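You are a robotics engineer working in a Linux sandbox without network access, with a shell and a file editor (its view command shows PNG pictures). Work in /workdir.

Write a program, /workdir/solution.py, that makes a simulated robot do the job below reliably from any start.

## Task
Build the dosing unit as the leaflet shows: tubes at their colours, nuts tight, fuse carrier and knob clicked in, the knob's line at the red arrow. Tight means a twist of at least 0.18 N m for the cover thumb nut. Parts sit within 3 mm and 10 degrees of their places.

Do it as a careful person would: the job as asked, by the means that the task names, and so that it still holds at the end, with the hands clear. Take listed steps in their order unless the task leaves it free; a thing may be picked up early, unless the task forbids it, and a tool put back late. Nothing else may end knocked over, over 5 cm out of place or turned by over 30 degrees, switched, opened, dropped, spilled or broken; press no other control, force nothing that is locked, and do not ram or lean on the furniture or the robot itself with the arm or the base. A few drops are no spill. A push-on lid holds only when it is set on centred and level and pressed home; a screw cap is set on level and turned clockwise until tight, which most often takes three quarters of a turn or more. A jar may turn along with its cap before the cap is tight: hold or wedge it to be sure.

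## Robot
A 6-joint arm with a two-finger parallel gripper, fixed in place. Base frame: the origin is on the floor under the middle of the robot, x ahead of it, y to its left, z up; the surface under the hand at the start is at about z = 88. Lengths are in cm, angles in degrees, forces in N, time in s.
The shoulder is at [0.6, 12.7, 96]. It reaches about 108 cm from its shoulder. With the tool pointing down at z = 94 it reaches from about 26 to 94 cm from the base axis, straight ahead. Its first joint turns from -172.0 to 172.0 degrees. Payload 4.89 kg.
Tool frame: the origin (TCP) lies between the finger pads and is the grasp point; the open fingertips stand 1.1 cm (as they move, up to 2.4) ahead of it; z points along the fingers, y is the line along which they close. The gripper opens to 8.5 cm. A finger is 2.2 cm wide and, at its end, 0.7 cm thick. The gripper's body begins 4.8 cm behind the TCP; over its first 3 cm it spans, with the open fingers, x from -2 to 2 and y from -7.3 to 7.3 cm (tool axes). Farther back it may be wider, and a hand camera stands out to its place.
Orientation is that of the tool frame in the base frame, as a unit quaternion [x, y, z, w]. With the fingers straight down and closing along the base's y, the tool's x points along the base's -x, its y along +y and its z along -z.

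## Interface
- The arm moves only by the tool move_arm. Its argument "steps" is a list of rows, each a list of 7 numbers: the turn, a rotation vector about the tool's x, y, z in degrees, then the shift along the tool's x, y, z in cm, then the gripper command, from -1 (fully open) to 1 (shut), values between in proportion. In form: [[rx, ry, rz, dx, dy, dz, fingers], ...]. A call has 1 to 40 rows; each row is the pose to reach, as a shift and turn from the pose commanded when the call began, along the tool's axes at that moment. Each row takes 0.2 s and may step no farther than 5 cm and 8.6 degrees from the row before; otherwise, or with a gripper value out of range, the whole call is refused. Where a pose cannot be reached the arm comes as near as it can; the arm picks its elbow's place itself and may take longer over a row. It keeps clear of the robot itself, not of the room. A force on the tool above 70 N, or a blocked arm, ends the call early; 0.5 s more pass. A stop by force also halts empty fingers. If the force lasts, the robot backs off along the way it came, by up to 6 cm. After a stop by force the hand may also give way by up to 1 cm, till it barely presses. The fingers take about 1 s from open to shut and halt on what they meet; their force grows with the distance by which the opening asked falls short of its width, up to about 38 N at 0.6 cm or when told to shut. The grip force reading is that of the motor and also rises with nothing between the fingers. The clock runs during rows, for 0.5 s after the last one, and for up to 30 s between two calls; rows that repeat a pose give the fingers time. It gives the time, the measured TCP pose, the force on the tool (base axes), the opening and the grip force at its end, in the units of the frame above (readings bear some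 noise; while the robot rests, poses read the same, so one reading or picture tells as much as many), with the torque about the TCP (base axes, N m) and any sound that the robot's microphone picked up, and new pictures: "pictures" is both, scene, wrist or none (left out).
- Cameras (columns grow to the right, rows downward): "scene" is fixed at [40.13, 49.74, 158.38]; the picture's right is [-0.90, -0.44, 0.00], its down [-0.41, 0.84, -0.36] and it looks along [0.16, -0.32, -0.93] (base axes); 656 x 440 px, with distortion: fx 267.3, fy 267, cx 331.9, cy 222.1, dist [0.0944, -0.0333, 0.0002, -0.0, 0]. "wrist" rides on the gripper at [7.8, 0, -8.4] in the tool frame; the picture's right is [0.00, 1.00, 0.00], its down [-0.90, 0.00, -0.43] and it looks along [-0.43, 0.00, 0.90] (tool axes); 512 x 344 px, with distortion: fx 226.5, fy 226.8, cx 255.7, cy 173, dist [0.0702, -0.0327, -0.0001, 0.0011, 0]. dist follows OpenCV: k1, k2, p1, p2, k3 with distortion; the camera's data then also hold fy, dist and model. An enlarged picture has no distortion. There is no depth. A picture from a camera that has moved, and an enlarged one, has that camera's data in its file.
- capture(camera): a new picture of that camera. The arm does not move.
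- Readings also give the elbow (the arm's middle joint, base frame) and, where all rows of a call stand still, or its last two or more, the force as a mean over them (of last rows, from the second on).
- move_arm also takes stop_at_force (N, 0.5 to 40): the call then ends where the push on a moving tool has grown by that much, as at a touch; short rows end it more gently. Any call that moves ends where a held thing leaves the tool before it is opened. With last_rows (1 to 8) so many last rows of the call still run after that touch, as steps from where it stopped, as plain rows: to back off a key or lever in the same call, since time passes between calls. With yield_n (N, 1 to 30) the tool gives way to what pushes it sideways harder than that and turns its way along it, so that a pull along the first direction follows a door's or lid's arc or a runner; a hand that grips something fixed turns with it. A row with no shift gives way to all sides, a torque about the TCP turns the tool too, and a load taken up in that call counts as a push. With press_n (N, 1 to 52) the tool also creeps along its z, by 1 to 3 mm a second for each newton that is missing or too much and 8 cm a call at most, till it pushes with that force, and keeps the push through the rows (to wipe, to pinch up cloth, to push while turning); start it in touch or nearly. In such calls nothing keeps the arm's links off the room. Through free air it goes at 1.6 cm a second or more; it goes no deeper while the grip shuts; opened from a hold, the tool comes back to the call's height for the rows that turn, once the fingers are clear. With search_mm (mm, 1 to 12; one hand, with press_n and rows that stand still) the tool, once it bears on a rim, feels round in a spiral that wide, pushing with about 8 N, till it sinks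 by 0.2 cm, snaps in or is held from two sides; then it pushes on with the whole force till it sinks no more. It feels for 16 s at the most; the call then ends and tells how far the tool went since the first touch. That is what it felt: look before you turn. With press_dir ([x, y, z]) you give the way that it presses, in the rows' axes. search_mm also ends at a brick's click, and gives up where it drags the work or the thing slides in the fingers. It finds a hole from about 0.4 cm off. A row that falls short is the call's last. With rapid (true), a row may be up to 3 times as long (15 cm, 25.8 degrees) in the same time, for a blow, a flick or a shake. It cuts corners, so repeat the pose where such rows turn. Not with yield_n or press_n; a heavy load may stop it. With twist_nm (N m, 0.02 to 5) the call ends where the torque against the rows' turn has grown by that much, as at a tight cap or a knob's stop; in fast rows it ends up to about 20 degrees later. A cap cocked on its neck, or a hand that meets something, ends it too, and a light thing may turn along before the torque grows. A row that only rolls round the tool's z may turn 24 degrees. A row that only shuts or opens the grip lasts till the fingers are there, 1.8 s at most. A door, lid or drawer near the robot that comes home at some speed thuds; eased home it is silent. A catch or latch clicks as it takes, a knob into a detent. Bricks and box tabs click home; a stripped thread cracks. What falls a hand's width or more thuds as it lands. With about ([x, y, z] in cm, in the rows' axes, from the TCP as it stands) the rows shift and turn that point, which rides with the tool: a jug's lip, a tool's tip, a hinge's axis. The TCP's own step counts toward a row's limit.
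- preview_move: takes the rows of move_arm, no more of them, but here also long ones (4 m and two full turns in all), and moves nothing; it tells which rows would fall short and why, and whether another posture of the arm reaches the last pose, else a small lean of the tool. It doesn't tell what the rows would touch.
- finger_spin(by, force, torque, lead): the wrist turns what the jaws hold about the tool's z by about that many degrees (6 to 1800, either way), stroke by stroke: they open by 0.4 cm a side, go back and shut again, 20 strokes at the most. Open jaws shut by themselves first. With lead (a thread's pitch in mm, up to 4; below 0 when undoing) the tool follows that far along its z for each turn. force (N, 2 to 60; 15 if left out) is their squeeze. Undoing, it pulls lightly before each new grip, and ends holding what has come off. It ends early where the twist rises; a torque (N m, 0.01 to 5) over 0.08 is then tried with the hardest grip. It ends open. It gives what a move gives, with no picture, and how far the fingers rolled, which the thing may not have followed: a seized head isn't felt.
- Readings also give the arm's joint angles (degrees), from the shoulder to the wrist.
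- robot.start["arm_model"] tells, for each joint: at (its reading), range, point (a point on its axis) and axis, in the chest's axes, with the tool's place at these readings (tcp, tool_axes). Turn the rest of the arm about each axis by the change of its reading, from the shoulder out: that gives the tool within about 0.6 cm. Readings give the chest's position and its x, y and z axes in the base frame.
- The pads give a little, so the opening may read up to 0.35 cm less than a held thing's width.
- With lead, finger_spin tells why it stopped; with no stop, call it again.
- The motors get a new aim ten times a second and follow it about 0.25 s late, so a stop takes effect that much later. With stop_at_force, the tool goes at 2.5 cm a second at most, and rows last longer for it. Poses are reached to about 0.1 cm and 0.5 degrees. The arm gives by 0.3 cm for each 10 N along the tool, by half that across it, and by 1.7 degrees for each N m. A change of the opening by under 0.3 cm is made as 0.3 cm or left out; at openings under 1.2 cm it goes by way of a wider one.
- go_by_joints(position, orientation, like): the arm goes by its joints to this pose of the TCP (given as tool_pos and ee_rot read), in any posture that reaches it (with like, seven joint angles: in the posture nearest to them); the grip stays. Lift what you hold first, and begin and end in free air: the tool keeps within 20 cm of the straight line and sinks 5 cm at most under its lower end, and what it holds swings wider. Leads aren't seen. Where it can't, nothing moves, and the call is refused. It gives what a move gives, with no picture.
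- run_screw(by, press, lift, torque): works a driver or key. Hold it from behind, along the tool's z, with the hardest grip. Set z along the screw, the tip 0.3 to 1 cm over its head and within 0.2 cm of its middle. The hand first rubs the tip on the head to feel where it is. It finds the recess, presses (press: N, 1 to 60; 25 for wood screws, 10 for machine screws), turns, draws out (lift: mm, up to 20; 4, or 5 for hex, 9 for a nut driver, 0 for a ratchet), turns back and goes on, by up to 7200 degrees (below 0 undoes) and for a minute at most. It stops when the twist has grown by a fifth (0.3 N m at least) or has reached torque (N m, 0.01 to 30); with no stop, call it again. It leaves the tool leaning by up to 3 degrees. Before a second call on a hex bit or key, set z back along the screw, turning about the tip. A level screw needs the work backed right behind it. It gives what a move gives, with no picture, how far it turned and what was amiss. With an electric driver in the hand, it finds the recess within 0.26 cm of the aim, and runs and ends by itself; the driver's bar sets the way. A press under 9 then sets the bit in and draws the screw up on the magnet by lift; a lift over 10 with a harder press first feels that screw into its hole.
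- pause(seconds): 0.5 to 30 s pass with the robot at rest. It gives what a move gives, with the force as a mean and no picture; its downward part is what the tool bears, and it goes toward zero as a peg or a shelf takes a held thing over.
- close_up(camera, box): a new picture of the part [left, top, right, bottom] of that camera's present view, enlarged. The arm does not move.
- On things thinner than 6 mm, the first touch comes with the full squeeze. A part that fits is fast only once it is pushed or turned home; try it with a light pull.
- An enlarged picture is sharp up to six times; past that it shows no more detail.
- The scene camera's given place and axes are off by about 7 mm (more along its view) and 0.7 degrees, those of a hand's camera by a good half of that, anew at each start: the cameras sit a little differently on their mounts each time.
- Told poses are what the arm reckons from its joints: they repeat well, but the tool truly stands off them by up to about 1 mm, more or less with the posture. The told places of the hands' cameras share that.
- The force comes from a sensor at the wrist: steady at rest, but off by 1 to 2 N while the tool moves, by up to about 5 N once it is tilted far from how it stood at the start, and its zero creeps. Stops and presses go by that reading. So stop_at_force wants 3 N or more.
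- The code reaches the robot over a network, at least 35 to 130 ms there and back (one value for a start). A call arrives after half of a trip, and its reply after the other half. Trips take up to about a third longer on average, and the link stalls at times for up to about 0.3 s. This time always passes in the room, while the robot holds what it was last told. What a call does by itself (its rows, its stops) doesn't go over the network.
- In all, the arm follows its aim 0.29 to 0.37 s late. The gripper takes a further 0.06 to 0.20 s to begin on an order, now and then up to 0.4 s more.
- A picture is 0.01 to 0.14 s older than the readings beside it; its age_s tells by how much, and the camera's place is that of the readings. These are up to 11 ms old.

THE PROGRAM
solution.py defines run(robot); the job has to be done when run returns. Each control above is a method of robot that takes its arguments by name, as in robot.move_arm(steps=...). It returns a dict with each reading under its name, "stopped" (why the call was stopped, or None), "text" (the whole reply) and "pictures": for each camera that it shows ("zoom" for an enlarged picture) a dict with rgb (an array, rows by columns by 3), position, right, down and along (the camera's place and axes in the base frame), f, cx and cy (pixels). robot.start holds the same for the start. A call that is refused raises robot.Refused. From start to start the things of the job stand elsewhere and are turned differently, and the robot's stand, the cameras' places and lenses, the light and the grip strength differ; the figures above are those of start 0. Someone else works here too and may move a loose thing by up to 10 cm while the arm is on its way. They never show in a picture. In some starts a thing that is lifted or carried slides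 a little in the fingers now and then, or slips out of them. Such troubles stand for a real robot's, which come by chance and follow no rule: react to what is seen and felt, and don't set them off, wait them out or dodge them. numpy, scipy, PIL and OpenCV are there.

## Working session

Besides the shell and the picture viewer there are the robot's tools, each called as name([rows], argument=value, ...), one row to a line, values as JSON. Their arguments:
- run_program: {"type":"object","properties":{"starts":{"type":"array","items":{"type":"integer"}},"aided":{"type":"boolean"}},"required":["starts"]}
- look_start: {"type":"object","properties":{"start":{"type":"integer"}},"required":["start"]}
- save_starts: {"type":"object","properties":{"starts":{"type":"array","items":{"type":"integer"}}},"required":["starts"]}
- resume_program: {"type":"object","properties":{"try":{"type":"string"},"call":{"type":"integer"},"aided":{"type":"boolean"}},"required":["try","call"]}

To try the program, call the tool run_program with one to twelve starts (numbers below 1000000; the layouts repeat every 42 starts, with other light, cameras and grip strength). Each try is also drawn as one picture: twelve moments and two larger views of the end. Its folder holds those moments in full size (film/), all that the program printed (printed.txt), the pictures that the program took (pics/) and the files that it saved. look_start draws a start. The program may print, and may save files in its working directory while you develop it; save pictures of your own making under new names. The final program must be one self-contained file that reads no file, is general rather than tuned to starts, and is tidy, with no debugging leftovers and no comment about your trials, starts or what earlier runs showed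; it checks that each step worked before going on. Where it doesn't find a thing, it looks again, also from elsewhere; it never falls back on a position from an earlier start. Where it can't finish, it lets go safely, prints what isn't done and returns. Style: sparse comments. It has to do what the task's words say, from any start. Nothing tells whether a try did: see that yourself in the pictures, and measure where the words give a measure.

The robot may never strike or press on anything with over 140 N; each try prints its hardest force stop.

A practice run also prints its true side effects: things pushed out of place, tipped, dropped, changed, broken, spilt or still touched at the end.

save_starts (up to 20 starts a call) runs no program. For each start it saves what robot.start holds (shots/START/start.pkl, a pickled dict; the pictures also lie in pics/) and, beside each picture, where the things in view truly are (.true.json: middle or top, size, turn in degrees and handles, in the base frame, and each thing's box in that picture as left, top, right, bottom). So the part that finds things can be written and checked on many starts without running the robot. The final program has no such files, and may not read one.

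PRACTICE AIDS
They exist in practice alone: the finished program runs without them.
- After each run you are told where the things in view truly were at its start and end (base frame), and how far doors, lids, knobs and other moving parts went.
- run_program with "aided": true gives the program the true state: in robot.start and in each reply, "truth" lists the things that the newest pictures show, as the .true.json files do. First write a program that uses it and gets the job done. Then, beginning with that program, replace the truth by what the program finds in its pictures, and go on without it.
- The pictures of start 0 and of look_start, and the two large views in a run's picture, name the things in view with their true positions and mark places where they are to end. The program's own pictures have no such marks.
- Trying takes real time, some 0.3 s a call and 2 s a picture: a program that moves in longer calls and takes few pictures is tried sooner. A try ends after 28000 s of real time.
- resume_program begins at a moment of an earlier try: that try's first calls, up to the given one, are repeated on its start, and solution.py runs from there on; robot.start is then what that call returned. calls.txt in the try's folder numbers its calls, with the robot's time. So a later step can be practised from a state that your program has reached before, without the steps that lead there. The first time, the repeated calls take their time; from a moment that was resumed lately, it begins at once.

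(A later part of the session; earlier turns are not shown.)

View /workdir/tmp/a.png

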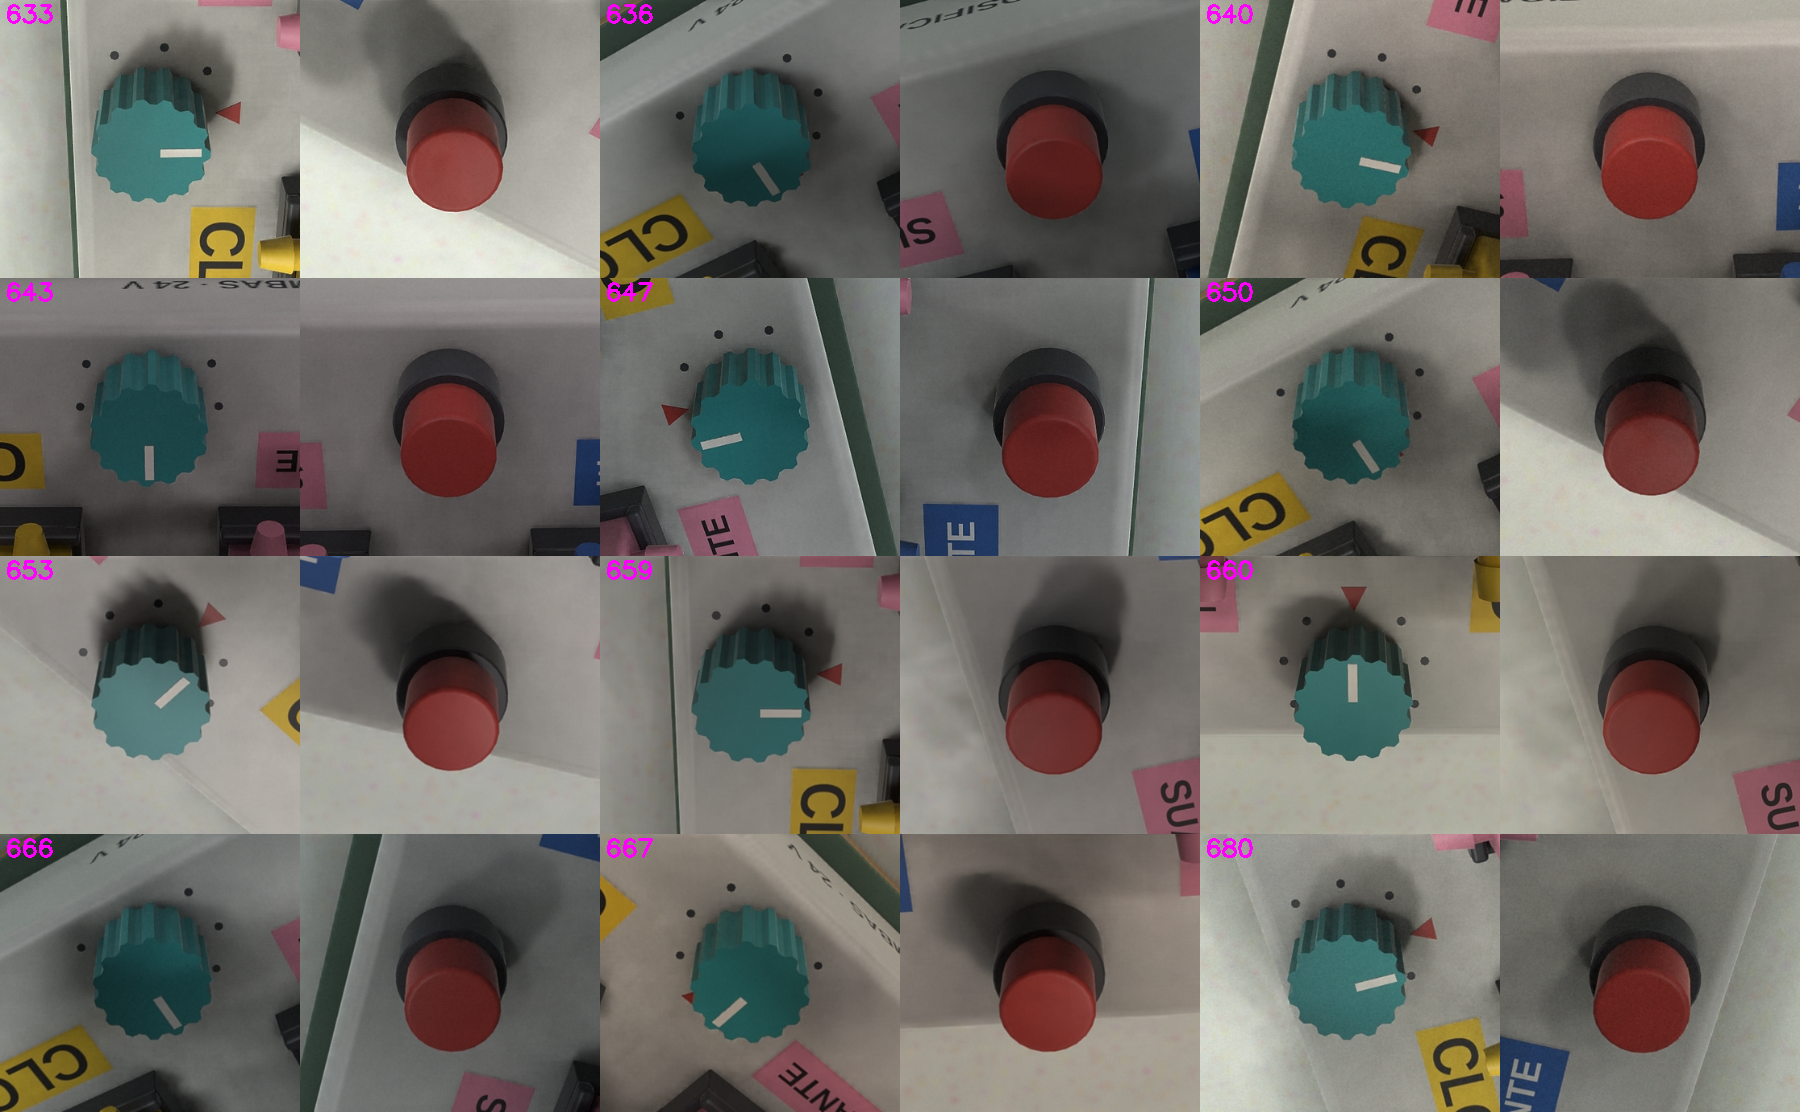

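View /workdir/tmp/b.png

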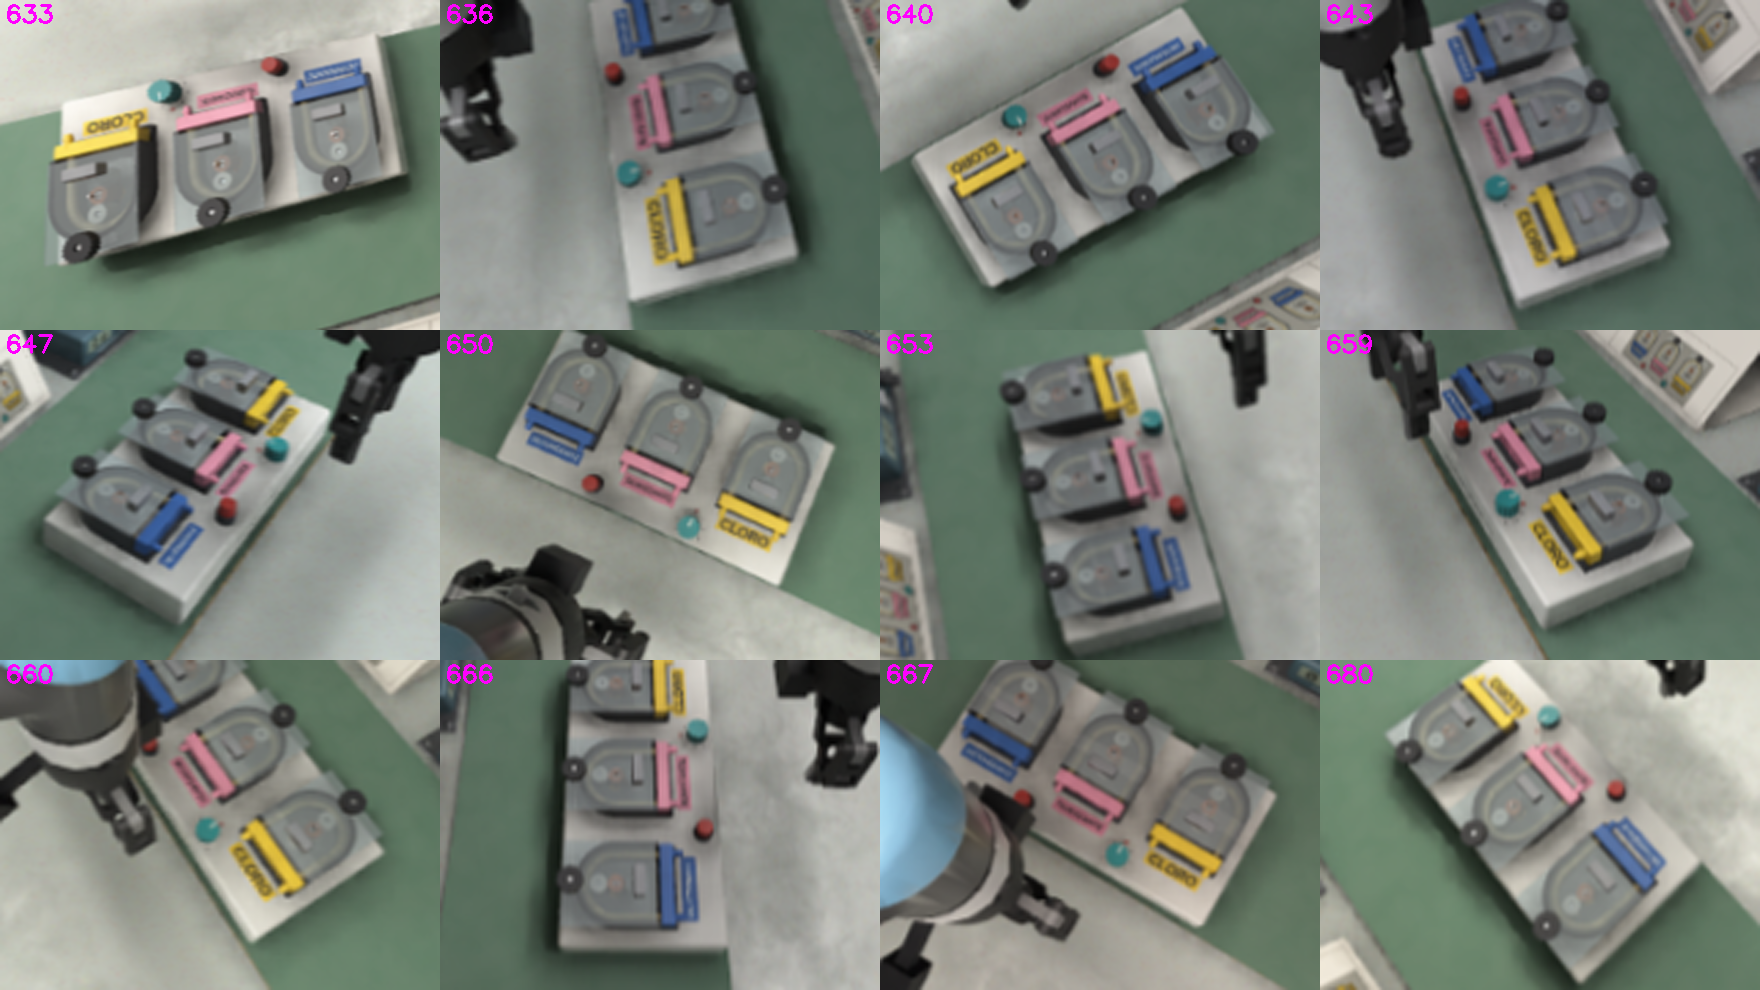

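```bash
cd /workdir && cat > tmp/t46.py <<'EOF'
import cv2,glob,numpy as np
rows=[]
for d in '035_start558 035_start562 035_start584 035_start587 036_start643 036_start650 036_start653 036_start660'.split():
    best={}
    for p in sorted(glob.glob(f'runs/{d}/pics/*_zoom.png'))[40:]:
        im=cv2.imread(p); H,W=im.shape[:2]; h=cv2.cvtColor(im,cv2.COLOR_BGR2HSV).astype(int)
        c=h[H//2-H//10:H//2+H//10,W//2-H//10:W//2+H//10]; o=((abs(c[...,0]-11)<5)&(c[...,1]>140)).mean()
        m=h[H//8:-H//8,W//4:-W//4]
        for n,(hu,s) in dict(b=(109,110),p=(169,50),y=(24,140)).items():
            a=((abs(m[...,0]-hu)<6)&(m[...,1]>s)).mean()
            if o>.1 and a>.05 and a*o>best.get(n,(0,))[0]: best[n]=(a*o,p)
    t=[cv2.resize(cv2.imread(best[n][1])[:,70:-70],(280,260),interpolation=cv2.INTER_AREA) if n in best else np.zeros((260,280,3),np.uint8) for n in 'bpy']
    cv2.putText(t[0],d[-3:],(5,22),0,.8,(255,0,255),2); rows.append(np.hstack(t))
cv2.imwrite('tmp/a.png',np.vstack([np.hstack(rows[i:i+2]) for i in range(0,8,2)]))
EOF
timeout 300 python3 tmp/t46.py; cat runs/03[56]_*/printed.txt | sed 's/^[a-z ]*: //' | sort | uniq -c; grep -l "left the fingers" runs/03[56]_*/printed.txt | wc -l
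```

```text
     24 The dosing unit is built.
     10 it is no longer there
     11 it left the fingers
      1 the fingers did not close on it
      1 there was no room to take it
5
```

View /workdir/tmp/a.png

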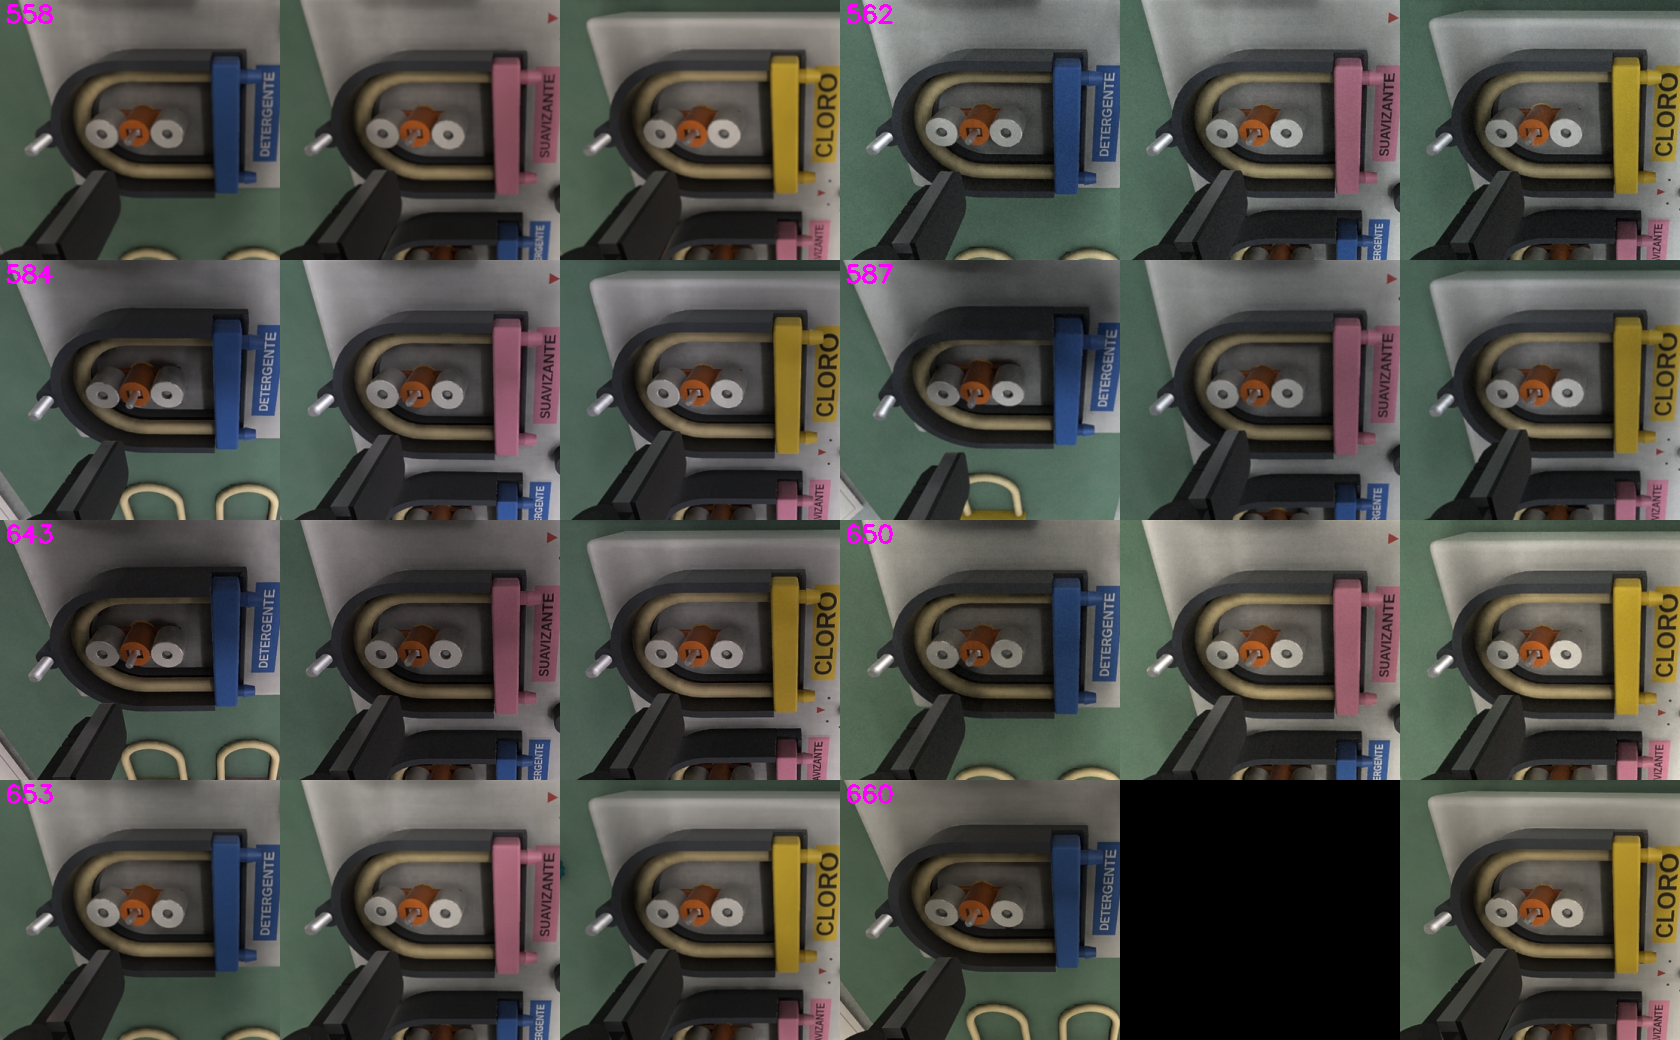

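```bash
cd /workdir && sed -e "s/for d in '.*'.split()/for d in ['036_start660']/" -e "s/a=((abs(m\[...,0\]-hu)<6)/a=((abs((m[...,0]-hu+90)%180-90)<10)/" -e "s/o>.1 and a>.05/o>.06 and a>.04/" -e "s/^cv2.imwrite.*/cv2.imwrite('tmp\/a.png',rows[0])/" tmp/t46.py > tmp/t47.py; timeout 300 python3 tmp/t47.py; cmp solution.py tmp/sol_035.py && echo final-in-place
```

```text
final-in-place
```

View /workdir/tmp/a.png

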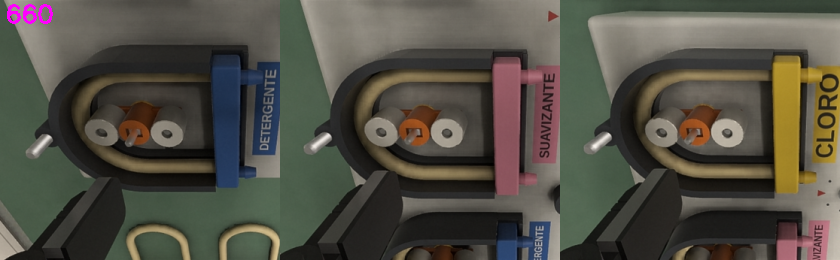

